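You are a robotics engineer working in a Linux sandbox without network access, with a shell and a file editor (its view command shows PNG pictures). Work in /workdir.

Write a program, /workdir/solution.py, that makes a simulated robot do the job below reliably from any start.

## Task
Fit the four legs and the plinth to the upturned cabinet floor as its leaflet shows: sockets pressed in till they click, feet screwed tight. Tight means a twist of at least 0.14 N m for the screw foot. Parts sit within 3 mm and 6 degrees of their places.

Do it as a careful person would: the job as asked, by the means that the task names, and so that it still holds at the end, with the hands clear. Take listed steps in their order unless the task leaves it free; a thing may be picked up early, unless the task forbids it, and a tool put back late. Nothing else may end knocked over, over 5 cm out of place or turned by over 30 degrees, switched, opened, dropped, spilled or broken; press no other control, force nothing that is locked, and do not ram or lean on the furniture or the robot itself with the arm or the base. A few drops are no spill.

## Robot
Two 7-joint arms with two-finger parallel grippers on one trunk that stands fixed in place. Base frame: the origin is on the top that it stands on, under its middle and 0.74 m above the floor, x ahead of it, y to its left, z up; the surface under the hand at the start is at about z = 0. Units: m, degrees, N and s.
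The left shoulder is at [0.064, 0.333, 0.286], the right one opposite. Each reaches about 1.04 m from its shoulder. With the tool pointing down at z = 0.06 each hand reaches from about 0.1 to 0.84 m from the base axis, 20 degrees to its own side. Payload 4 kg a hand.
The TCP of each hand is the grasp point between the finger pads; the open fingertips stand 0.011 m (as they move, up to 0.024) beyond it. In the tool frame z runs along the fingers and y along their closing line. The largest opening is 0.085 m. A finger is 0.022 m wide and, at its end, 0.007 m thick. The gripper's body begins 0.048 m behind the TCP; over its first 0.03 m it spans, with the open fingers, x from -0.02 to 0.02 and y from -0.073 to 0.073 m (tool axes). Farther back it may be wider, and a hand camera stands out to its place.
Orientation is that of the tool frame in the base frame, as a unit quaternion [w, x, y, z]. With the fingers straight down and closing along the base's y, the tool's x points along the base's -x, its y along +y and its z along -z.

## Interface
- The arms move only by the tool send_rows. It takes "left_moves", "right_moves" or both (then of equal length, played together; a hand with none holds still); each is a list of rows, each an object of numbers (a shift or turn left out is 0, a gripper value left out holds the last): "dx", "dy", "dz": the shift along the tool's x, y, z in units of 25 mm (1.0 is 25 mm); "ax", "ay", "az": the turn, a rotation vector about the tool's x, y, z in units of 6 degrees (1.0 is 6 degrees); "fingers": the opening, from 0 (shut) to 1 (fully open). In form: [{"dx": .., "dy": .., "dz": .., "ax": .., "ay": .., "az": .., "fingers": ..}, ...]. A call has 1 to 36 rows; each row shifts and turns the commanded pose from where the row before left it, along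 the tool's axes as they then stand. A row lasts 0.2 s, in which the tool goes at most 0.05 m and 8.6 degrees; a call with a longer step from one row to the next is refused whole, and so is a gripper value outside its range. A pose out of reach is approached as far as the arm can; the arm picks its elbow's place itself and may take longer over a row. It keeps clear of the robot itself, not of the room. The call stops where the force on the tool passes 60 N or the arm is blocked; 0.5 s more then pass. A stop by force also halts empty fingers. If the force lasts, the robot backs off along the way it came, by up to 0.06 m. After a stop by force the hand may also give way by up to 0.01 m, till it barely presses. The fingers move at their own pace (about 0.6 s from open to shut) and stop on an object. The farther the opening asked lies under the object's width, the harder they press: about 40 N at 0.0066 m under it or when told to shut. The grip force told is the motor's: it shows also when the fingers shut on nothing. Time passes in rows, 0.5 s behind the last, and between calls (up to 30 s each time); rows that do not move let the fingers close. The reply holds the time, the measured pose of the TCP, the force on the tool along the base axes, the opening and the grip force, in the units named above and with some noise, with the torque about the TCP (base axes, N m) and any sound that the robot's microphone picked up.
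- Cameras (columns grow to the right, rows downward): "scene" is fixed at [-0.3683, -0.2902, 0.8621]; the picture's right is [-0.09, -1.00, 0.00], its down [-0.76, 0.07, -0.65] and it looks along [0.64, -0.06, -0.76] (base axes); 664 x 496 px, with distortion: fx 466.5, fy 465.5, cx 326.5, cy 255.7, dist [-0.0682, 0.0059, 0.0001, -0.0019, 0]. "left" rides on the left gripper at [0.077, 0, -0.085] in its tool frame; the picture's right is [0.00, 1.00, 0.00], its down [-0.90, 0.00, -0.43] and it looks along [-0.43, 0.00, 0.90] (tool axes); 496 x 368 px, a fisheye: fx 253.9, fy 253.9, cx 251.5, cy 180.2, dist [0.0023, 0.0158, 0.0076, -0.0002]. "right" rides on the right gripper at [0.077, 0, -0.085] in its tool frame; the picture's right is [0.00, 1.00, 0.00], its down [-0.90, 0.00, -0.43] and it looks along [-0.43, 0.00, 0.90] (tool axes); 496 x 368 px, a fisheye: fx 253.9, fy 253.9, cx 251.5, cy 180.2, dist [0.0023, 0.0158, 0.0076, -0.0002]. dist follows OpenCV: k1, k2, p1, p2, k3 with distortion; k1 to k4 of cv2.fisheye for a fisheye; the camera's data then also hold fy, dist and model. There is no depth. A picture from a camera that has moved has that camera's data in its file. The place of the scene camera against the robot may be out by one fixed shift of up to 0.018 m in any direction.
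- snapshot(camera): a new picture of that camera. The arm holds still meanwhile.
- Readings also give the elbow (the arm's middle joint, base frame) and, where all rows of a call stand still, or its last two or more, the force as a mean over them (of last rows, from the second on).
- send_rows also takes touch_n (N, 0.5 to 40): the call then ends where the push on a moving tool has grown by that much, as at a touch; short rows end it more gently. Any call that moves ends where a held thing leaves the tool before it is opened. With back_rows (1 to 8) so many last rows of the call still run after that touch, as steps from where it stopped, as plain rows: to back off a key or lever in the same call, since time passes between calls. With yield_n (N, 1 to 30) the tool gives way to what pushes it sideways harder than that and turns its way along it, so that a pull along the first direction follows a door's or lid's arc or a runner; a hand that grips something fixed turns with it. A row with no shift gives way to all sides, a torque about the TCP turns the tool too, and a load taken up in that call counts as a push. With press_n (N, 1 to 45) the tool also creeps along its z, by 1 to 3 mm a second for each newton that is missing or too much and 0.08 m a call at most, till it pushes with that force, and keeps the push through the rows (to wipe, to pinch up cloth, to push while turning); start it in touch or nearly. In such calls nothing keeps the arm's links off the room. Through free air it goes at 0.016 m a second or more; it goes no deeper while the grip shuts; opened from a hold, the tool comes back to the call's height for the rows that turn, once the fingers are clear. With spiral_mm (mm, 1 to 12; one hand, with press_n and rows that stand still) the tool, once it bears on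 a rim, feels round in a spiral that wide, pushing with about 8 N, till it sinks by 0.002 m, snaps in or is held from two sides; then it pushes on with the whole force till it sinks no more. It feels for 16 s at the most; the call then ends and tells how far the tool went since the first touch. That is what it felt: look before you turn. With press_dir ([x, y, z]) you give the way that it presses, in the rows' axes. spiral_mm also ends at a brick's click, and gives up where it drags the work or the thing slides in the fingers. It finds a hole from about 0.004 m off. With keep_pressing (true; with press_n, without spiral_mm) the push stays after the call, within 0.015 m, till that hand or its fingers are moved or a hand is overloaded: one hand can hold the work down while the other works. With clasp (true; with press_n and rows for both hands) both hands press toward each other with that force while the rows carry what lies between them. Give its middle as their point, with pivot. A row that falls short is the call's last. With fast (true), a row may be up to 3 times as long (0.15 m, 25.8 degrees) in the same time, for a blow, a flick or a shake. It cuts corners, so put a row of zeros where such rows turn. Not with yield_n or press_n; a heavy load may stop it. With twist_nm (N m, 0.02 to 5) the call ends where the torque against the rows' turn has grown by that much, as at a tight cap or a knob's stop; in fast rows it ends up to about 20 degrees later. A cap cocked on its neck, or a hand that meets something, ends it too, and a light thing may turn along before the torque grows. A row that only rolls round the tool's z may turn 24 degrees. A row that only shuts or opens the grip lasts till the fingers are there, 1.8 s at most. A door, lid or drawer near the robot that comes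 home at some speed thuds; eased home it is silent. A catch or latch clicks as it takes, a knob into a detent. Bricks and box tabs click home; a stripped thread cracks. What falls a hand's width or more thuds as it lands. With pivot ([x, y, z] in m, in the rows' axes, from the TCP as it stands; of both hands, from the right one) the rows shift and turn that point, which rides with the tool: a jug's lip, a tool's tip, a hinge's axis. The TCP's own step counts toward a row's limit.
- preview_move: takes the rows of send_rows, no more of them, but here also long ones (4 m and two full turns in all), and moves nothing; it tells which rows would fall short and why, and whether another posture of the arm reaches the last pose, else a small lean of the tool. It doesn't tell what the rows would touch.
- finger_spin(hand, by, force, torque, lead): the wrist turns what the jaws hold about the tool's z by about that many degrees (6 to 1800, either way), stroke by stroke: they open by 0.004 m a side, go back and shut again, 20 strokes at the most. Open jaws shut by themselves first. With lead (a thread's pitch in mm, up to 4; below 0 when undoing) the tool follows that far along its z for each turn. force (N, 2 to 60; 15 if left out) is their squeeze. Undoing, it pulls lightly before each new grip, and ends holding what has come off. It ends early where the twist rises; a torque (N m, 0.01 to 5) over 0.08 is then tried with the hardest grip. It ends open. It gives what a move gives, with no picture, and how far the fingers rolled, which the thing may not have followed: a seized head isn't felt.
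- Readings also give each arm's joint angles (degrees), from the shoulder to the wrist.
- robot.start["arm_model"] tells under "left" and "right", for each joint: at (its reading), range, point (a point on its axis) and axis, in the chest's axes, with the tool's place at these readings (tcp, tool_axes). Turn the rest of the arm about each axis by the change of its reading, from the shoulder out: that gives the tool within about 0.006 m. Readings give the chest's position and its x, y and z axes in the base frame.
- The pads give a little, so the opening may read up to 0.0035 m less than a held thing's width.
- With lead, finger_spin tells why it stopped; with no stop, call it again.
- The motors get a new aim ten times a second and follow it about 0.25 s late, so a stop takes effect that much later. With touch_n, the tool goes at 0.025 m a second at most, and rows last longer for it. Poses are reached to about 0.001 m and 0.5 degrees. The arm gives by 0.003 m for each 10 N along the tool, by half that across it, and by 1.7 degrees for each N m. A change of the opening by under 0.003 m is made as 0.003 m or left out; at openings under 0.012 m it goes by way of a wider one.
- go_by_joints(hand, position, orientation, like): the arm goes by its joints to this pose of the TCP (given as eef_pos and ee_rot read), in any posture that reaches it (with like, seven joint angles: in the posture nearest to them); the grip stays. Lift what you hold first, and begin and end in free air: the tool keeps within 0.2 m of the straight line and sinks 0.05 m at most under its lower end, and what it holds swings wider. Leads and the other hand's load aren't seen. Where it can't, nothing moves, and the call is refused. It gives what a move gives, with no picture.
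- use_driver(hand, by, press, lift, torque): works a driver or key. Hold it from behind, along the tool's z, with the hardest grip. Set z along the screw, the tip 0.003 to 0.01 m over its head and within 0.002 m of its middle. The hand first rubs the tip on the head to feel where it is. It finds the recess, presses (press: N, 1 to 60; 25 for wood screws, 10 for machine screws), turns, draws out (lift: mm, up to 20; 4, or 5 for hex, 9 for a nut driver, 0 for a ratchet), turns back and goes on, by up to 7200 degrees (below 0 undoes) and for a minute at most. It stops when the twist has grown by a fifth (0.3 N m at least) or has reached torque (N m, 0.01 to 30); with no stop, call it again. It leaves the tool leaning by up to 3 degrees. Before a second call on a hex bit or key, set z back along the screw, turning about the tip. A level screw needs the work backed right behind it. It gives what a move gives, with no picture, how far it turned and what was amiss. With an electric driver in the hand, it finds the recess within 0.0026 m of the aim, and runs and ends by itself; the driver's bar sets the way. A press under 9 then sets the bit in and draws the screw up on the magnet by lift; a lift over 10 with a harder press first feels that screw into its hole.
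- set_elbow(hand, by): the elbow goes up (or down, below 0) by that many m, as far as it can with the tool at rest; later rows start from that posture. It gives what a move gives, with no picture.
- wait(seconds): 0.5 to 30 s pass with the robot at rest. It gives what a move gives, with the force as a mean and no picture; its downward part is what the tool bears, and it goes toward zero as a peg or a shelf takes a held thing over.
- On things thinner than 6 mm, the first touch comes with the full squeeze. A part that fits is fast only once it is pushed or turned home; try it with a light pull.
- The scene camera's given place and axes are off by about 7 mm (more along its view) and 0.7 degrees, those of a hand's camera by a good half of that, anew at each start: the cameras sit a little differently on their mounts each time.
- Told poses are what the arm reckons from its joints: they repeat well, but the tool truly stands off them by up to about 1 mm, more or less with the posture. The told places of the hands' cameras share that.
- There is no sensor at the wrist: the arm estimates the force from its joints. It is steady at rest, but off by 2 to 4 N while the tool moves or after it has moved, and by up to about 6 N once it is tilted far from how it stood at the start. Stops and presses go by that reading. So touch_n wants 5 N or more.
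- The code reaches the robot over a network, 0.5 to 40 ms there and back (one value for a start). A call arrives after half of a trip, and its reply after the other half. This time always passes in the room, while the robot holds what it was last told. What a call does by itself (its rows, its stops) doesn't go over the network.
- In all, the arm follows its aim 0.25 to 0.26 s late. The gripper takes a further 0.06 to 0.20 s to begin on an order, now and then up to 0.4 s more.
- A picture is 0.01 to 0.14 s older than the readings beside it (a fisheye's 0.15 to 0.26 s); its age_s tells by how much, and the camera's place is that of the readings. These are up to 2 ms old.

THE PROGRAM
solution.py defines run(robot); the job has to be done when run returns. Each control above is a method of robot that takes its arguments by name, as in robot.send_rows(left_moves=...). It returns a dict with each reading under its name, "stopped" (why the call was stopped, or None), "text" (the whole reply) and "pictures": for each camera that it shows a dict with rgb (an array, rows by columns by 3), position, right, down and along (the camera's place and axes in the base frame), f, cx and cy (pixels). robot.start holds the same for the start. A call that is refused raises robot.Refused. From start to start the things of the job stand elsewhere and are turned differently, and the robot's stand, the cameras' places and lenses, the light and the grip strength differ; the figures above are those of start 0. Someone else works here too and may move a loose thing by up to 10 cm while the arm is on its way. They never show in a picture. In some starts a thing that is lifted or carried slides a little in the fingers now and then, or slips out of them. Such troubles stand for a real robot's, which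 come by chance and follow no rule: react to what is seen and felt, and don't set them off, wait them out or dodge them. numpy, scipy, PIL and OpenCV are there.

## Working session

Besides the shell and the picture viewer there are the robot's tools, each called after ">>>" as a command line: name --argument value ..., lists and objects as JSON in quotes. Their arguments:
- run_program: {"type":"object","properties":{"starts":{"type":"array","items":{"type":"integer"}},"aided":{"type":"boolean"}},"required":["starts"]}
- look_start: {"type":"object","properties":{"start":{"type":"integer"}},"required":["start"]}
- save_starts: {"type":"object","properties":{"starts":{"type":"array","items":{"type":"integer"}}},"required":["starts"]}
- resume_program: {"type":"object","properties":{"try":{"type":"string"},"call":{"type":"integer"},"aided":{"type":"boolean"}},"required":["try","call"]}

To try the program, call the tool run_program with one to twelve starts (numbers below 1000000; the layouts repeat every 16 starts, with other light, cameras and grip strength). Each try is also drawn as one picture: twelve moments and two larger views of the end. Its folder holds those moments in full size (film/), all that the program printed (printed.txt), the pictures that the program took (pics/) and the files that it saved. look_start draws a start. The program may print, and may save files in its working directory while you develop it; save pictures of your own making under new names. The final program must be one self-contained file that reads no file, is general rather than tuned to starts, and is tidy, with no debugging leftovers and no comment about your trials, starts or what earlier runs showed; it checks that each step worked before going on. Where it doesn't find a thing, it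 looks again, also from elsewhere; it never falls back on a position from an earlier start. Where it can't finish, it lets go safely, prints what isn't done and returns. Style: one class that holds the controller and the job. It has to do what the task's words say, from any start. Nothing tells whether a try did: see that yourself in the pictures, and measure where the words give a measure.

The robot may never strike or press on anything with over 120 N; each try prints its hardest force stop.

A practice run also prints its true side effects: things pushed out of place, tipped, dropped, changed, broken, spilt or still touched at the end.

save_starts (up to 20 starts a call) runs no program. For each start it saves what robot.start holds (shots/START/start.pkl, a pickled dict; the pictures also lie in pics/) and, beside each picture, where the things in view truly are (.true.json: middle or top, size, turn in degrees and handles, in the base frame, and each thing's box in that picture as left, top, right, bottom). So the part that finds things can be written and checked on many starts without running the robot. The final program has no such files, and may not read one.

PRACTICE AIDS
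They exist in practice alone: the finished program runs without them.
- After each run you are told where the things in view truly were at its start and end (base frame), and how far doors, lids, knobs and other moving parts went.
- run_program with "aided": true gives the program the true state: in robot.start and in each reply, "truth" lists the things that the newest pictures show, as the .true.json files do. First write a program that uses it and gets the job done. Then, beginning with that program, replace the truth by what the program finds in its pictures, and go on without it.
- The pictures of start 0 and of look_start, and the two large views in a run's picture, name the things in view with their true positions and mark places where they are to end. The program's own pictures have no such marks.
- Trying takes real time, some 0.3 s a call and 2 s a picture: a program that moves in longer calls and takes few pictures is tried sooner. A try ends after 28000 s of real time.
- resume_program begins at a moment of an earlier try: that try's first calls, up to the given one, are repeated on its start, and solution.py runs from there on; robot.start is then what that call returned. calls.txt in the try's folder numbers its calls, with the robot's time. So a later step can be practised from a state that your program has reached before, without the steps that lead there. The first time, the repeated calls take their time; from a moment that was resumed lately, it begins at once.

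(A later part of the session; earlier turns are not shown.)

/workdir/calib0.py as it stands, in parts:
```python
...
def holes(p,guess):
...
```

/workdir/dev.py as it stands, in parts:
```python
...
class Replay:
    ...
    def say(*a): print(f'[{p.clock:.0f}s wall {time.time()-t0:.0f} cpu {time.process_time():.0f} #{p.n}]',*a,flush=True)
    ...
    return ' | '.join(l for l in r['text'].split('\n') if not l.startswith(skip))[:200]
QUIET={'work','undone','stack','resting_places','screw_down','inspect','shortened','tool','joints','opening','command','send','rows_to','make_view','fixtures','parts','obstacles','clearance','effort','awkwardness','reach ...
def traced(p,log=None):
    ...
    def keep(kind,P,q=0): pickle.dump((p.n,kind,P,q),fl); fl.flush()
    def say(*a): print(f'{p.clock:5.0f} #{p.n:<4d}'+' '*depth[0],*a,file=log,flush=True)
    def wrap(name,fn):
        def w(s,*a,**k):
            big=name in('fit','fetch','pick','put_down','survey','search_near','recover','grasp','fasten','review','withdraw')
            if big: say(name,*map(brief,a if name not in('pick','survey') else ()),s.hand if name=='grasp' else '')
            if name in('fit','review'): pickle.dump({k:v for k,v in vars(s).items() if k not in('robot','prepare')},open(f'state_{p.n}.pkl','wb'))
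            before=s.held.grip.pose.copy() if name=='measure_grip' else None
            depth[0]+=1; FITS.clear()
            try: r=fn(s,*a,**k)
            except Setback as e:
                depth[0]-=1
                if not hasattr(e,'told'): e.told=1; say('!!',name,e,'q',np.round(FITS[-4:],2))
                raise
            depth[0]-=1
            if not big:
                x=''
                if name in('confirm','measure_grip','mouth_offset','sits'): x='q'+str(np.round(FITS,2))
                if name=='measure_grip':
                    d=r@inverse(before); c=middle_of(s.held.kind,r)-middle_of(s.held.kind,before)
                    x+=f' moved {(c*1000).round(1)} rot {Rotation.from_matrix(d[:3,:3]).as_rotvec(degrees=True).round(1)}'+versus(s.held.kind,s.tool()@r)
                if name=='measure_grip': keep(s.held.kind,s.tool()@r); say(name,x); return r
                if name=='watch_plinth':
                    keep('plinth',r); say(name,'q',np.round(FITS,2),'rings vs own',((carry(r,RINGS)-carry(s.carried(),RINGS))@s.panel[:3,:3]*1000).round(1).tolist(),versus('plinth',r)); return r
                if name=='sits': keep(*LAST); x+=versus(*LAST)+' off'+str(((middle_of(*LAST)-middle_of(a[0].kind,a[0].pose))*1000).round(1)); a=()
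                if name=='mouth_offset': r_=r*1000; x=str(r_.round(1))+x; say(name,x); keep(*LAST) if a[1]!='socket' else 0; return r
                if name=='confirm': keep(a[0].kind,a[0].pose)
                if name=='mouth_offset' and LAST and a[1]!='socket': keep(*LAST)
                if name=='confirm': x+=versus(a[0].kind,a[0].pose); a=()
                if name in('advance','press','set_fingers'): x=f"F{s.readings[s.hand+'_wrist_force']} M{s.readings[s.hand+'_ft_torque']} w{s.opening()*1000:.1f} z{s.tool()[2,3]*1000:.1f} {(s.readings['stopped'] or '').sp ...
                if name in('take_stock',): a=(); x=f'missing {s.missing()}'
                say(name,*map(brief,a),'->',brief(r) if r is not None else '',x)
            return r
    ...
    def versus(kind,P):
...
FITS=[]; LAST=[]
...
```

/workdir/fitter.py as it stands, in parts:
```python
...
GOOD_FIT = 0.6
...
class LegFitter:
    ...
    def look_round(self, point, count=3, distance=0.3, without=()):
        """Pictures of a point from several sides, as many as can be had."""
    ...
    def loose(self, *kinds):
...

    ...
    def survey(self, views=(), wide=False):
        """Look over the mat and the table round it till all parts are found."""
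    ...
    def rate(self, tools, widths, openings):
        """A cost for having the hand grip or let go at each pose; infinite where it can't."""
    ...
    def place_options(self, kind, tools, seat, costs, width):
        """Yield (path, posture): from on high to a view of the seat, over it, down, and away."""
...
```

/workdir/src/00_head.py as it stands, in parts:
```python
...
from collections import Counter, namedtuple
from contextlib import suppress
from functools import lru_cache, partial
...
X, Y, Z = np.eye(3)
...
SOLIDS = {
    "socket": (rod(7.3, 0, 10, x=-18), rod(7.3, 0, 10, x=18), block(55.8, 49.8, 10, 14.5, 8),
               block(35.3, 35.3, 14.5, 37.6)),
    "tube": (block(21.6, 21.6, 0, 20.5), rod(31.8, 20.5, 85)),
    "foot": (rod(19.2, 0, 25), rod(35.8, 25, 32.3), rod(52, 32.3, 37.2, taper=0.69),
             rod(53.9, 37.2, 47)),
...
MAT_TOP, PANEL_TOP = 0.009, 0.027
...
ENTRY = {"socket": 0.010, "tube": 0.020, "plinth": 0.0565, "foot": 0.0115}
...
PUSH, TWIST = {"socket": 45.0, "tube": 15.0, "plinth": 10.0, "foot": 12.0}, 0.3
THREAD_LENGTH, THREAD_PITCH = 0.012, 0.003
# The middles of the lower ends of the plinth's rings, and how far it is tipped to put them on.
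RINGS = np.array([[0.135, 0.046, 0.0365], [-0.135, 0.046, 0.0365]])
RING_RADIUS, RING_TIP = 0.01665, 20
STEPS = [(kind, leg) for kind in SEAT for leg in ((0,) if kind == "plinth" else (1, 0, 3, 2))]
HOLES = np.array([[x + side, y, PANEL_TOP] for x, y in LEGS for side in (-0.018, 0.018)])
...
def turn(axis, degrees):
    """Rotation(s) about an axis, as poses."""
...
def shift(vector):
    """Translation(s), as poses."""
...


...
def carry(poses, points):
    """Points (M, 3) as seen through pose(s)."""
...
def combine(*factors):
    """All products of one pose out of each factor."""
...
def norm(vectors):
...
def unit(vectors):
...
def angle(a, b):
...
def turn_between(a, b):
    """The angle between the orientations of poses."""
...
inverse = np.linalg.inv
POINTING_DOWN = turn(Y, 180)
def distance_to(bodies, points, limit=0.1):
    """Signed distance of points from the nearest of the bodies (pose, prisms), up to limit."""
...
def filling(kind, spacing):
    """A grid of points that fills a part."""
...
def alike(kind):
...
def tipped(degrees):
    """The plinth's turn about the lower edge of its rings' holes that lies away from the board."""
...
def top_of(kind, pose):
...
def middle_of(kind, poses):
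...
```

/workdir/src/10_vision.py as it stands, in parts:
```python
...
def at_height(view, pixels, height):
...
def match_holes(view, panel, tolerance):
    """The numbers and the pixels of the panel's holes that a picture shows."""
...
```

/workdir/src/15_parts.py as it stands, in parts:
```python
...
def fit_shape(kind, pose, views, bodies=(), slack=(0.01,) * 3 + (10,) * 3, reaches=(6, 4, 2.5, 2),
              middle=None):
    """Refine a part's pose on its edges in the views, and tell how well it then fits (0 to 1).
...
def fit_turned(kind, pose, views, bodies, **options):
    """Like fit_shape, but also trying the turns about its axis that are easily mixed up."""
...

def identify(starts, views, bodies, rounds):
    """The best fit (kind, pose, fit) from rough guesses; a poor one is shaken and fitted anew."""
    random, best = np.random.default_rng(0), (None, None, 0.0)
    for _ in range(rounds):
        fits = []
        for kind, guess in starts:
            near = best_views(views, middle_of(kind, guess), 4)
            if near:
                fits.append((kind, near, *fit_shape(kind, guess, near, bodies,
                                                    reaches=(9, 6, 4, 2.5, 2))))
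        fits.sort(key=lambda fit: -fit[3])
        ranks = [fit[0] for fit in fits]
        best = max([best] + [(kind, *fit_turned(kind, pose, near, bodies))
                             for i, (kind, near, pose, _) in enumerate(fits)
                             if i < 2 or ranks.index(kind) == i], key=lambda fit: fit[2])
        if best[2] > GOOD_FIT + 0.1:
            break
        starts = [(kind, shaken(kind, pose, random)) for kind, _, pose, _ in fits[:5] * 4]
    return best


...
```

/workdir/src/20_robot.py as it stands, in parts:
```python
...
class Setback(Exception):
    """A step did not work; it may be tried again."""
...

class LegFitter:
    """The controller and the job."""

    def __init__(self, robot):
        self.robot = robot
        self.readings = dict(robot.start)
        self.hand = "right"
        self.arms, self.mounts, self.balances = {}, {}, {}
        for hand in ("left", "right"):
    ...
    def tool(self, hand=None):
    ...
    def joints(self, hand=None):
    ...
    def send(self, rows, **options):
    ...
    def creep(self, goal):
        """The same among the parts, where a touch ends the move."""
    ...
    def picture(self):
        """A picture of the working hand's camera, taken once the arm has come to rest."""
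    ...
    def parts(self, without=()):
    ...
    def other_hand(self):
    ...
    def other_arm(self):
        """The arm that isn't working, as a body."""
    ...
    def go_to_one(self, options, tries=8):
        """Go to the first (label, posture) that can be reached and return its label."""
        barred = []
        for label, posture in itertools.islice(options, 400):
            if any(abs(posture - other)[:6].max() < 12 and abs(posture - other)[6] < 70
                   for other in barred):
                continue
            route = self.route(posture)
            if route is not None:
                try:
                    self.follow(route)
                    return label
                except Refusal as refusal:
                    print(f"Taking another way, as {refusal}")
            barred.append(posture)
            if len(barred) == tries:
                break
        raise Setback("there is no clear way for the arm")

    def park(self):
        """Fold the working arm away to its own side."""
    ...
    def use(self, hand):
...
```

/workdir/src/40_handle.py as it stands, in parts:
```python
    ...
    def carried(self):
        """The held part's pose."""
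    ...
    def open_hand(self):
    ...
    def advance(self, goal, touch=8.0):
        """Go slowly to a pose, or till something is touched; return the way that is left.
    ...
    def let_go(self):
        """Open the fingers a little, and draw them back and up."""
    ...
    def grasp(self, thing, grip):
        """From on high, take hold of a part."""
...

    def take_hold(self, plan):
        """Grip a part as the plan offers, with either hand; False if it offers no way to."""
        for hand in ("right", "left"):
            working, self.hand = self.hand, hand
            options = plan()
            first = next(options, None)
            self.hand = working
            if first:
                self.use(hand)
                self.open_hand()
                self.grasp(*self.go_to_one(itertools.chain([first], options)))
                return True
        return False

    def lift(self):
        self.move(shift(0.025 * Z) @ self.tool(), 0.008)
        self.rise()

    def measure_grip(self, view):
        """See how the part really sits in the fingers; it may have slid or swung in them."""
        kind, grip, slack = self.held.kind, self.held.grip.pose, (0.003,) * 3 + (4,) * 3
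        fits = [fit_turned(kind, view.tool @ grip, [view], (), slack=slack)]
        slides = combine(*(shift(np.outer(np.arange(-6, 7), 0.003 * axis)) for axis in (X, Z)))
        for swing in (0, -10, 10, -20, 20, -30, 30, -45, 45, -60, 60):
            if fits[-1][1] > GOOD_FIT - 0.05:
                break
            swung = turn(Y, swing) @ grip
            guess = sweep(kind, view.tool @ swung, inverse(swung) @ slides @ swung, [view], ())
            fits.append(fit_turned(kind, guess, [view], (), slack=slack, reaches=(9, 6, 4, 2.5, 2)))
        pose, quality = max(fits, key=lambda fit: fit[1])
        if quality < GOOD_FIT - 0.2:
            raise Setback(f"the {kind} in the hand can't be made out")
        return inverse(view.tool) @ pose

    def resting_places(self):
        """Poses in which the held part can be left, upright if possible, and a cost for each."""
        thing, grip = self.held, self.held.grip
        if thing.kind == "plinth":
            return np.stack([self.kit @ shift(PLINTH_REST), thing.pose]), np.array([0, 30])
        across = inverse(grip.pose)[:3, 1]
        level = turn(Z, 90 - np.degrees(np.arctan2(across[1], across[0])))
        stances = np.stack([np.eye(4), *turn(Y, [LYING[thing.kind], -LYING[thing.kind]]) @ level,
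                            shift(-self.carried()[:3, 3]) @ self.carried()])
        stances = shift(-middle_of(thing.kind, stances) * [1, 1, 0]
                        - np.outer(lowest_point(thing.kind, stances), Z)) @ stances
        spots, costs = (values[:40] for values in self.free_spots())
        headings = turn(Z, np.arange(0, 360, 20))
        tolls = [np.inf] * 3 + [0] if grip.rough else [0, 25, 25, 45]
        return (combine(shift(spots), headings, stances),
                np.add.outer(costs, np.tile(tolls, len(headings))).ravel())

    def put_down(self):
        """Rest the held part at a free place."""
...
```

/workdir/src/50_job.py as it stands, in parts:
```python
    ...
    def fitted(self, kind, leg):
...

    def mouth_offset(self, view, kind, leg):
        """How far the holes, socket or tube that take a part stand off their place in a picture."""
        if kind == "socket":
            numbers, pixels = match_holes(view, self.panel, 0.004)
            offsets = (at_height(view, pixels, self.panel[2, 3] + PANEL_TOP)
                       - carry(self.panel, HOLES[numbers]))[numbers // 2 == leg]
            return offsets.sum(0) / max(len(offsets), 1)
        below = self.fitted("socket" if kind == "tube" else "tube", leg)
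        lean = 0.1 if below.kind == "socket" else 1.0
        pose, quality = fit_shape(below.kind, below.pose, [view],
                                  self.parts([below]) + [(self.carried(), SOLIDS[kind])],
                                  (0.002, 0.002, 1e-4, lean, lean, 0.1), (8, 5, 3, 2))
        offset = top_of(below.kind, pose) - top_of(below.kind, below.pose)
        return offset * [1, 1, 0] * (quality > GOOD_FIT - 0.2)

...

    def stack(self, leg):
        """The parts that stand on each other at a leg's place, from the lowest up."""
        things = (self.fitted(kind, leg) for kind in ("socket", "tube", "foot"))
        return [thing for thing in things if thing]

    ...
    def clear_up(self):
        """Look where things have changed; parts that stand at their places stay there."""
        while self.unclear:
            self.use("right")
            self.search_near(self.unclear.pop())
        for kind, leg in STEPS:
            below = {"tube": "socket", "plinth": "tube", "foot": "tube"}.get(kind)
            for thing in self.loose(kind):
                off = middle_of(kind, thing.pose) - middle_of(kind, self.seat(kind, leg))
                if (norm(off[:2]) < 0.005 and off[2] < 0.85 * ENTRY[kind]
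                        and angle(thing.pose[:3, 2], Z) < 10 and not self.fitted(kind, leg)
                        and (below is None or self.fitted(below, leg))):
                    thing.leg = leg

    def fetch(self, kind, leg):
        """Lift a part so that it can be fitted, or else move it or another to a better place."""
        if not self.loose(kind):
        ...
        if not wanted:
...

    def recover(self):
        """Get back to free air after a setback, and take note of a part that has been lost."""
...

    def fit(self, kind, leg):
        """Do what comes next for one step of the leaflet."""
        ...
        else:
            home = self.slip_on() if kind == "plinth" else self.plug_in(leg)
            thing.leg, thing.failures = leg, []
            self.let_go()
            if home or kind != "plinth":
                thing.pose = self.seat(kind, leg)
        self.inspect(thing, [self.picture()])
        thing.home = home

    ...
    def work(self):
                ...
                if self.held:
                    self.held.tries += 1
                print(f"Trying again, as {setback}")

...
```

```bash
cd /workdir && python3 - <<'EOF'
def sub(path,old,new,count=1):
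    s=open(path).read(); assert s.count(old)>=1,(path,old); open(path,'w').write(s.replace(old,new,count))
def between(path,a,b,new):
    s=open(path).read(); i=s.index(a); j=s.index(b,i) if b else len(s); open(path,'w').write(s[:i]+new+s[j:])
sub('src/15_parts.py','def identify(starts','''def fit_held(kind, tool, grip, views, bodies=()):
    """The pose of a part that may have slid or swung between the finger pads, and its fit."""
    start, hand = tool @ grip, inverse(grip)
    pads = (shift(carry(hand, 0.01 * Z[None])[0])
            @ turn(Z, np.degrees(np.arctan2(hand[1, 1], hand[0, 1])) - 90))
    rocks, spins = kind == "foot", kind == "tube"
    slack = (5e-4, 1e-4, 5e-4, 1.0 if rocks else 0.1, 0.5, 2.0 if spins else 0.1)

    def attempt(guess):
        pose, quality = fit_shape(kind, guess, views, bodies, slack, (5, 3, 2), pads)
        toll = (8 * norm(((pose - start) @ pads)[:3, 3]) + 0.015 * angle(pose[:3, 2], start[:3, 2])
                + 0.002 * turn_between(pose, start))
        return SimpleNamespace(pose=pose, quality=quality, merit=quality - min(toll, 0.12))

    def best_of(pose, changes):
        return max(map(attempt, pose @ pads @ changes @ inverse(pads)), key=lambda fit: fit.merit)

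    slides = shift(np.outer(np.arange(0, 0.021, 0.004), -Z))
    best = best_of(start, slides)
    if best.quality < GOOD_FIT - 0.1:
        best = best_of(start, combine(slides, shift(np.outer([0, -0.006, 0.006], X)),
                                      turn(Y, [0, -10, 10, -22, 22, -36, 36, -52, 52])))
    if spins:
        best = best_of(best.pose, inverse(pads) @ turn(Z, np.arange(-40, 45, 10)) @ pads)
    steps = np.concatenate([shift(0.002 * np.array([X, -X, Z, -Z])), turn(Y, [-7, -3, 3, 7]),
                            turn(X, [-3, 3] if rocks else [0]), turn(Z, [-4, 4] if spins else [0])])
    for _ in range(4):
        better = best_of(best.pose, steps)
        if better.merit < best.merit + 0.005:
            break
        best = better
    return best.pose, best.quality


def identify(starts''')
sub('src/00_head.py','RING_RADIUS, RING_TIP = 0.01665, 20','RING_RADIUS, RING_TIP = 0.01665, 24')
sub('src/00_head.py','''STEPS = [''','''# What each kind of part is put into or onto; None stands for the panel's holes.
CARRIER = {"socket": None, "tube": "socket", "plinth": "tube", "foot": "tube"}
STEPS = [''')
sub('src/20_robot.py','''class LegFitter:''','''class NoWay(Setback):
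    """The arm has no clear way to where it is wanted."""


class LegFitter:''')
sub('src/20_robot.py','raise Setback("there is no clear way for the arm")','raise NoWay("there is no clear way for the arm")')
between('src/40_handle.py','    def take_hold(self','    def lift(self)','''    def take_hold(self, plan):
        """Grip a part as the plan offers, with either hand; False if it offers no way to."""
        for hand in ("right", "left"):
            working, self.hand = self.hand, hand
            options = plan()
            first = next(options, None)
            self.hand = working
            if first:
                self.use(hand)
                self.open_hand()
                with suppress(NoWay):
                    self.grasp(*self.go_to_one(itertools.chain([first], options)))
                    return True
        return False

''')
between('src/40_handle.py','    def measure_grip(self','    def resting_places','''    def measure_grip(self, view):
        """See how the held part really sits in the fingers; tell how sure that is."""
        grip = self.held.grip
        pose, quality = fit_held(self.held.kind, view.tool, grip.pose, [view])
        if quality > GOOD_FIT - 0.15:
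            grip.pose = inverse(view.tool) @ pose
        return quality

    @contextmanager
    def holding_still(self):
        """Let the other hand work while this one keeps the held part where it is."""
        thing, holder, parked = self.held, self.hand, dict(self.parked)
        thing.pose, self.parked[holder] = self.carried(), self.joints()
        self.held, self.hand = None, self.other_hand()
        try:
            yield
        finally:
            try:
                self.park()
            finally:
                self.held, self.hand, self.parked = thing, holder, parked

''')
sub('src/00_head.py','from contextlib import suppress','from contextlib import contextmanager, suppress')
between('src/50_job.py','    def mouth_offset(self','    def stack(self','''    def offset_of(self, carrier, leg, views, hiders, play=1e-4):
        """How far a leg's holes, or the top of its socket or tube, stand off their place."""
        if carrier is None:
            offsets = []
            for view in views:
                numbers, pixels = match_holes(view, self.panel, 0.004)
                offsets += list((at_height(view, pixels, self.panel[2, 3] + PANEL_TOP)
                                 - carry(self.panel, HOLES[numbers]))[numbers // 2 == leg])
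            return sum(offsets, np.zeros(3)) / max(len(offsets), 1)
        thing = self.fitted(carrier, leg)
        lean = 0.1 if carrier == "socket" else 1.0
        pose, quality = fit_shape(carrier, thing.pose, views, self.parts([thing]) + hiders,
                                  (0.002, 0.002, play, lean, lean, 0.1), (8, 5, 3, 2))
        return (top_of(carrier, pose) - top_of(carrier, thing.pose)) * (quality > GOOD_FIT - 0.2)

    def watch(self, carrier, legs):
        """Measure the held part against its carriers with the other hand's camera.

        The grip is then set as if they stood exactly at their places.
        """
        thing, kind = self.held, self.held.kind
        ends = RINGS if kind == "plinth" else np.zeros((1, 3))
        with self.holding_still():
            hiders, views = [self.other_arm()], []
            for spot, leg in zip(carry(thing.pose, ends), legs):
                views += self.look_round(spot - 0.01 * Z, 4 // len(legs), 0.2,
                                         without=[thing, self.fitted(carrier, leg)])
        bodies = hiders + self.parts()
        pose, _ = fit_held(kind, self.tool(), thing.grip.pose, views, bodies)
        pose, quality = fit_turned(kind, pose, views, bodies, slack=(0.004,) * 3 + (2,) * 3)
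        if quality < GOOD_FIT - 0.2:
            raise Setback(f"the {kind} in the hand can't be made out")
        seen = carry(pose, ends)
        wanted = seen - [self.offset_of(carrier, leg, views, hiders + [(pose, SOLIDS[kind])], 0.002)
                         for leg in legs]
        twist = turn(np.cross(unit(seen[0] - seen[-1]), unit(wanted[0] - wanted[-1])), np.degrees(1))
        thing.grip.pose = (inverse(self.tool()) @ shift(wanted.mean(0)) @ twist
                           @ shift(-seen.mean(0)) @ pose)

    def approach(self, leg):
        """Carry the held part to high over its place; return the path that leads on from there."""
        kind, grip = self.held.kind, self.held.grip
        for _ in range(3):
            tools = self.seat(kind, leg) @ alike(kind) @ inverse(grip.pose)
            costs = self.rate(tools, grip.width, grip.opening)
            path = self.go_to_one(self.place_options(kind, tools, self.seat(kind, leg), costs,
                                                     grip.width))
            if kind == "plinth":
                self.watch("tube", (0, 1))
            else:
                self.measure_grip(self.picture())
            goal = self.goal_near(leg, path[3])
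            if turn_between(goal, path[3]) < 6 and norm((goal - path[3])[:3, 3]) < 0.005:
                return path
        raise Setback(f"the {kind} keeps shifting in the fingers")

    def goal_near(self, leg, tool):
        """Of the tool poses that put the held part into its place, the nearest to a given one."""
        kind = self.held.kind
        return min(self.seat(kind, leg) @ alike(kind) @ inverse(self.held.grip.pose),
                   key=lambda pose: turn_between(pose, tool))

    def press(self, force, seconds=1.0, **options):
        """Push straight down with the hand and ease off again; tell whether something clicked."""
        down = (-self.tool()[2, :3]).tolist()
        replies = [self.send([{"dz": 0.0}] * round(seconds / 0.2), press_n=force, press_dir=down,
                             **options),
                   self.send([{"dz": 0.0}] * 6, press_n=LIGHT_PUSH, press_dir=down)]
        return any("snap" in reply.get("heard", "") for reply in replies)

    def plug_in(self, leg):
        """Put the held socket, tube or foot into what takes it; tell whether it is home."""
        thing, kind = self.held, self.held.kind
        path = self.approach(leg)
        self.creep(path[1])
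        view, offset = self.picture(), np.zeros(3)
        quality = self.measure_grip(view)
        square_hidden = kind == "tube" and thing.grip.pose[0, 2] < -0.2
        if quality < GOOD_FIT - 0.05 or square_hidden or thing.tries:
            self.watch(CARRIER[kind], (leg,))
        else:
            offset = self.offset_of(CARRIER[kind], leg, [view], [(self.carried(), SOLIDS[kind])])
        goal = shift(offset * [1, 1, 0]) @ self.goal_near(leg, path[3])
        self.creep(shift(max(goal[2, 3] - path[3][2, 3], 0) * Z) @ path[1])
        for gap in (0.015, 0.008, 0.003):
            self.creep(shift((ENTRY[kind] + gap) * Z) @ goal)
        self.advance(shift(-0.001 * Z) @ goal)
        if kind == "socket":
            return (self.press(PUSH[kind], 2.0) or self.press(PUSH[kind], spiral_mm=4)
                    or self.press(PUSH[kind], 2.0))
        if self.tool()[2, 3] - goal[2, 3] > ENTRY[kind] / 2:
            self.press(PUSH[kind], spiral_mm=4)
        if self.tool()[2, 3] - goal[2, 3] > ENTRY[kind] - 0.005:
            raise Setback(f"the {kind} did not go in")
        return kind == "tube" and self.tool()[2, 3] - goal[2, 3] < 0.004

    def slip_on(self):
        """Put the held plinth's rings over the front tubes and slide it down.

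        They come down tipped and behind their places, are drawn forward against the tubes, which
        give a little and so centre in them, and are then levelled.
        """
        grip, seat = self.held.grip, self.seat("plinth", 0)

        def tool_for(tip, back, depth):
            return (seat @ shift([0, back / 1000, ENTRY["plinth"] - depth / 1000])
                    @ tipped(tip * RING_TIP) @ inverse(grip.pose))

        self.approach(0)
        for stage in ((1, 7, -15), (1, 7, -4), (1, 7, 4.5), (1, 2, 4.5), (1, -1.7, 4.5),
                      (0.5, -1.7, 4.5), (0, -1.7, 4.5), (0, -0.5, 9)):
            self.creep(tool_for(*stage))
        self.watch("socket", (0, 1))
        depths = carry(seat, RINGS)[:, 2] + ENTRY["plinth"] - carry(self.carried(), RINGS)[:, 2]
        if depths.min() < 0.004:
            raise Setback("a ring has stayed on top of its tube")
        for depth in (1000 * depths.mean() + 4, 30, 1000 * ENTRY["plinth"] + 1):
            self.advance(tool_for(0, 0, depth))

''')
sub('src/00_head.py','THREAD_LENGTH, THREAD_PITCH','LIGHT_PUSH = 5.0\nTHREAD_LENGTH, THREAD_PITCH')
sub('src/50_job.py','''            below = {"tube": "socket", "plinth": "tube", "foot": "tube"}.get(kind)
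''','')
sub('src/50_job.py','(below is None or self.fitted(below, leg))','(kind == "socket" or self.fitted(CARRIER[kind], leg))')
sub('src/50_job.py','''            home = self.slip_on() if kind == "plinth" else self.plug_in(leg)
            thing.leg, thing.failures = leg, []
            self.let_go()
            if home or kind != "plinth":
                thing.pose = self.seat(kind, leg)
''','''            home = self.slip_on() if kind == "plinth" else self.plug_in(leg)
            thing.leg, thing.failures = leg, []
            self.let_go()
            thing.pose = self.seat(kind, leg)
''')
sub('src/50_job.py','''            self.advance(tool_for(0, 0, depth))
''','''            self.advance(tool_for(0, 0, depth))
        return True
''')
between('src/50_job.py','    def fetch(self','    def recover(self','''    def in_the_place(self, kind, leg):
        """The loose parts that lie where a part, or the fingers that bring it, have to go."""
        place = [(self.seat(kind, leg), SOLIDS[kind])]
        return [thing for thing in self.loose() if thing.moves < 4 and distance_to(
            place, carry(thing.pose, filling(thing.kind, 0.012))).min() < 0.025]

    def move_aside(self, things):
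        """Put the first of the parts that can be gripped down at a better place."""
        plans = [*(partial(self.pick_options, [thing]) for thing in things),
                 *(partial(self.rough_options, thing) for thing in things)]
        if not any(map(self.take_hold, plans)):
            return False
        self.lift()
        self.put_down()
        return True

    def fetch(self, kind, leg):
        """Lift a part so that it can be fitted, or else move it or another to a better place."""
        if not self.loose(kind):
            self.use("right")
            self.survey(wide=True)
            if not self.loose(kind):
                raise Setback(f"no {kind} is to be found")
            return
        wanted = self.loose(kind)
        if self.move_aside(self.in_the_place(kind, leg)):
            return
        if self.take_hold(partial(self.pick_options, wanted, self.seat(kind, leg))):
            return self.lift()
        movable = sorted((thing for thing in wanted if thing.moves < 4), key=lambda thing: thing.moves)
        blockers = [other for other in self.loose("socket", "tube", "foot")
                    if other.kind != kind and other.moves < 2 and distance_to(
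                        [(thing.pose, SOLIDS[kind]) for thing in wanted],
                        middle_of(other.kind, other.pose)) < 0.09]
        if not self.move_aside(movable + blockers):
            self.unclear += [middle_of(kind, thing.pose) for thing in wanted]
            raise Setback(f"there is no way to take hold of a {kind}")

''')
sub('src/50_job.py','self.held.tries += 1','self.held.tries += 3 if isinstance(setback, NoWay) else 1')
# dev tracing
between('dev.py',"            before=s.held.grip.pose.copy()","            depth[0]+=1","            before=s.held.grip.pose.copy() if name in('measure_grip','watch') else None\n")
between('dev.py',"                if name in('confirm','measure_grip'","                if name=='confirm': keep","""                if name in('confirm','sits'): x='q'+str(np.round(FITS,2))
                if name in('measure_grip','watch'):
                    g=s.held.grip.pose; k=s.held.kind; d=g@inverse(before); c=middle_of(k,g)-middle_of(k,before)
                    keep(k,s.carried()); say(name,f'q{r:.2f}' if name!='watch' else np.round(FITS[-3:],2),f'moved {(c*1000).round(1)} rot {Rotation.from_matrix(d[:3,:3]).as_rotvec(degrees=True).round(1)}'+versus(k,s.carried())); return r
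                if name=='sits': keep(*LAST); x+=versus(*LAST)+' off'+str(((middle_of(*LAST)-middle_of(a[0].kind,a[0].pose))*1000).round(1)); a=()
                if name=='offset_of': say(name,(r*1000).round(1),np.round(FITS,2)); keep(*LAST) if a[0] else 0; return r
""")
sub('dev.py',"                if name=='mouth_offset' and LAST and a[1]!='socket': keep(*LAST)\n","")
sub('dev.py',"            depth[0]+=1; FITS.clear()\n","            depth[0]+=1\n            if name!='offset_of' or depth[0]<3: FITS.clear()\n")
sub('dev.py',"say(name,(r*1000).round(1),np.round(FITS,2))","say(name,(r*1000).round(1),np.round(FITS[-1:],2))")
sub('dev.py',"QUIET={'work',","QUIET={'holding_still','approach','goal_near','in_the_place','move_aside','work',")
sub('dev.py',"            if name!='offset_of' or depth[0]<3: FITS.clear()\n","            if name!='offset_of': FITS.clear()\n")
EOF
python3 build.py; python3 - <<'EOF'
from ds import *
for lean in (-20,0,50):
    T=POINTING_DOWN@turn(Y,lean); print(lean,inverse(T)[0,2].round(2), np.degrees(np.arctan2(T[2,0],-T[2,2])))
EOF
```

```text
-20 -0.34 -20.000000000000004
0 -0.0 -7.016709298534876e-15
50 0.77 49.99999999999999
```

```bash
cd /workdir; ls; wc -l src/*.py
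```

```text
__pycache__
all3.sh
build.py
calib0.py
calib1.py
cam0.py
cl.py
dev.py
ds.py
fitter.py
fp.py
kin0.py
lib0.py
m2.py
meas.py
mk_hand.py
mont.py
p1.py
p2.py
pics
rep.py
rp.py
runs
see.py
shots
sm.py
sol_dev.py
solution.py
src
src_ctx5_a
start0
t1.py
t10.py
t11.py
t12.py
t13.py
t14.py
t15.py
t16.py
t17.py
t18.py
t19.py
t2.py
t3.py
t4.py
t5.py
t6.py
t7.py
t8.py
t9.py
tab.py
tr.sh
v
   401 src/00_head.py
   201 src/10_vision.py
   383 src/15_parts.py
   356 src/20_robot.py
    84 src/25_search.py
   115 src/30_plan.py
   150 src/40_handle.py
   337 src/50_job.py
     3 src/90_tail.py
  2030 total
```

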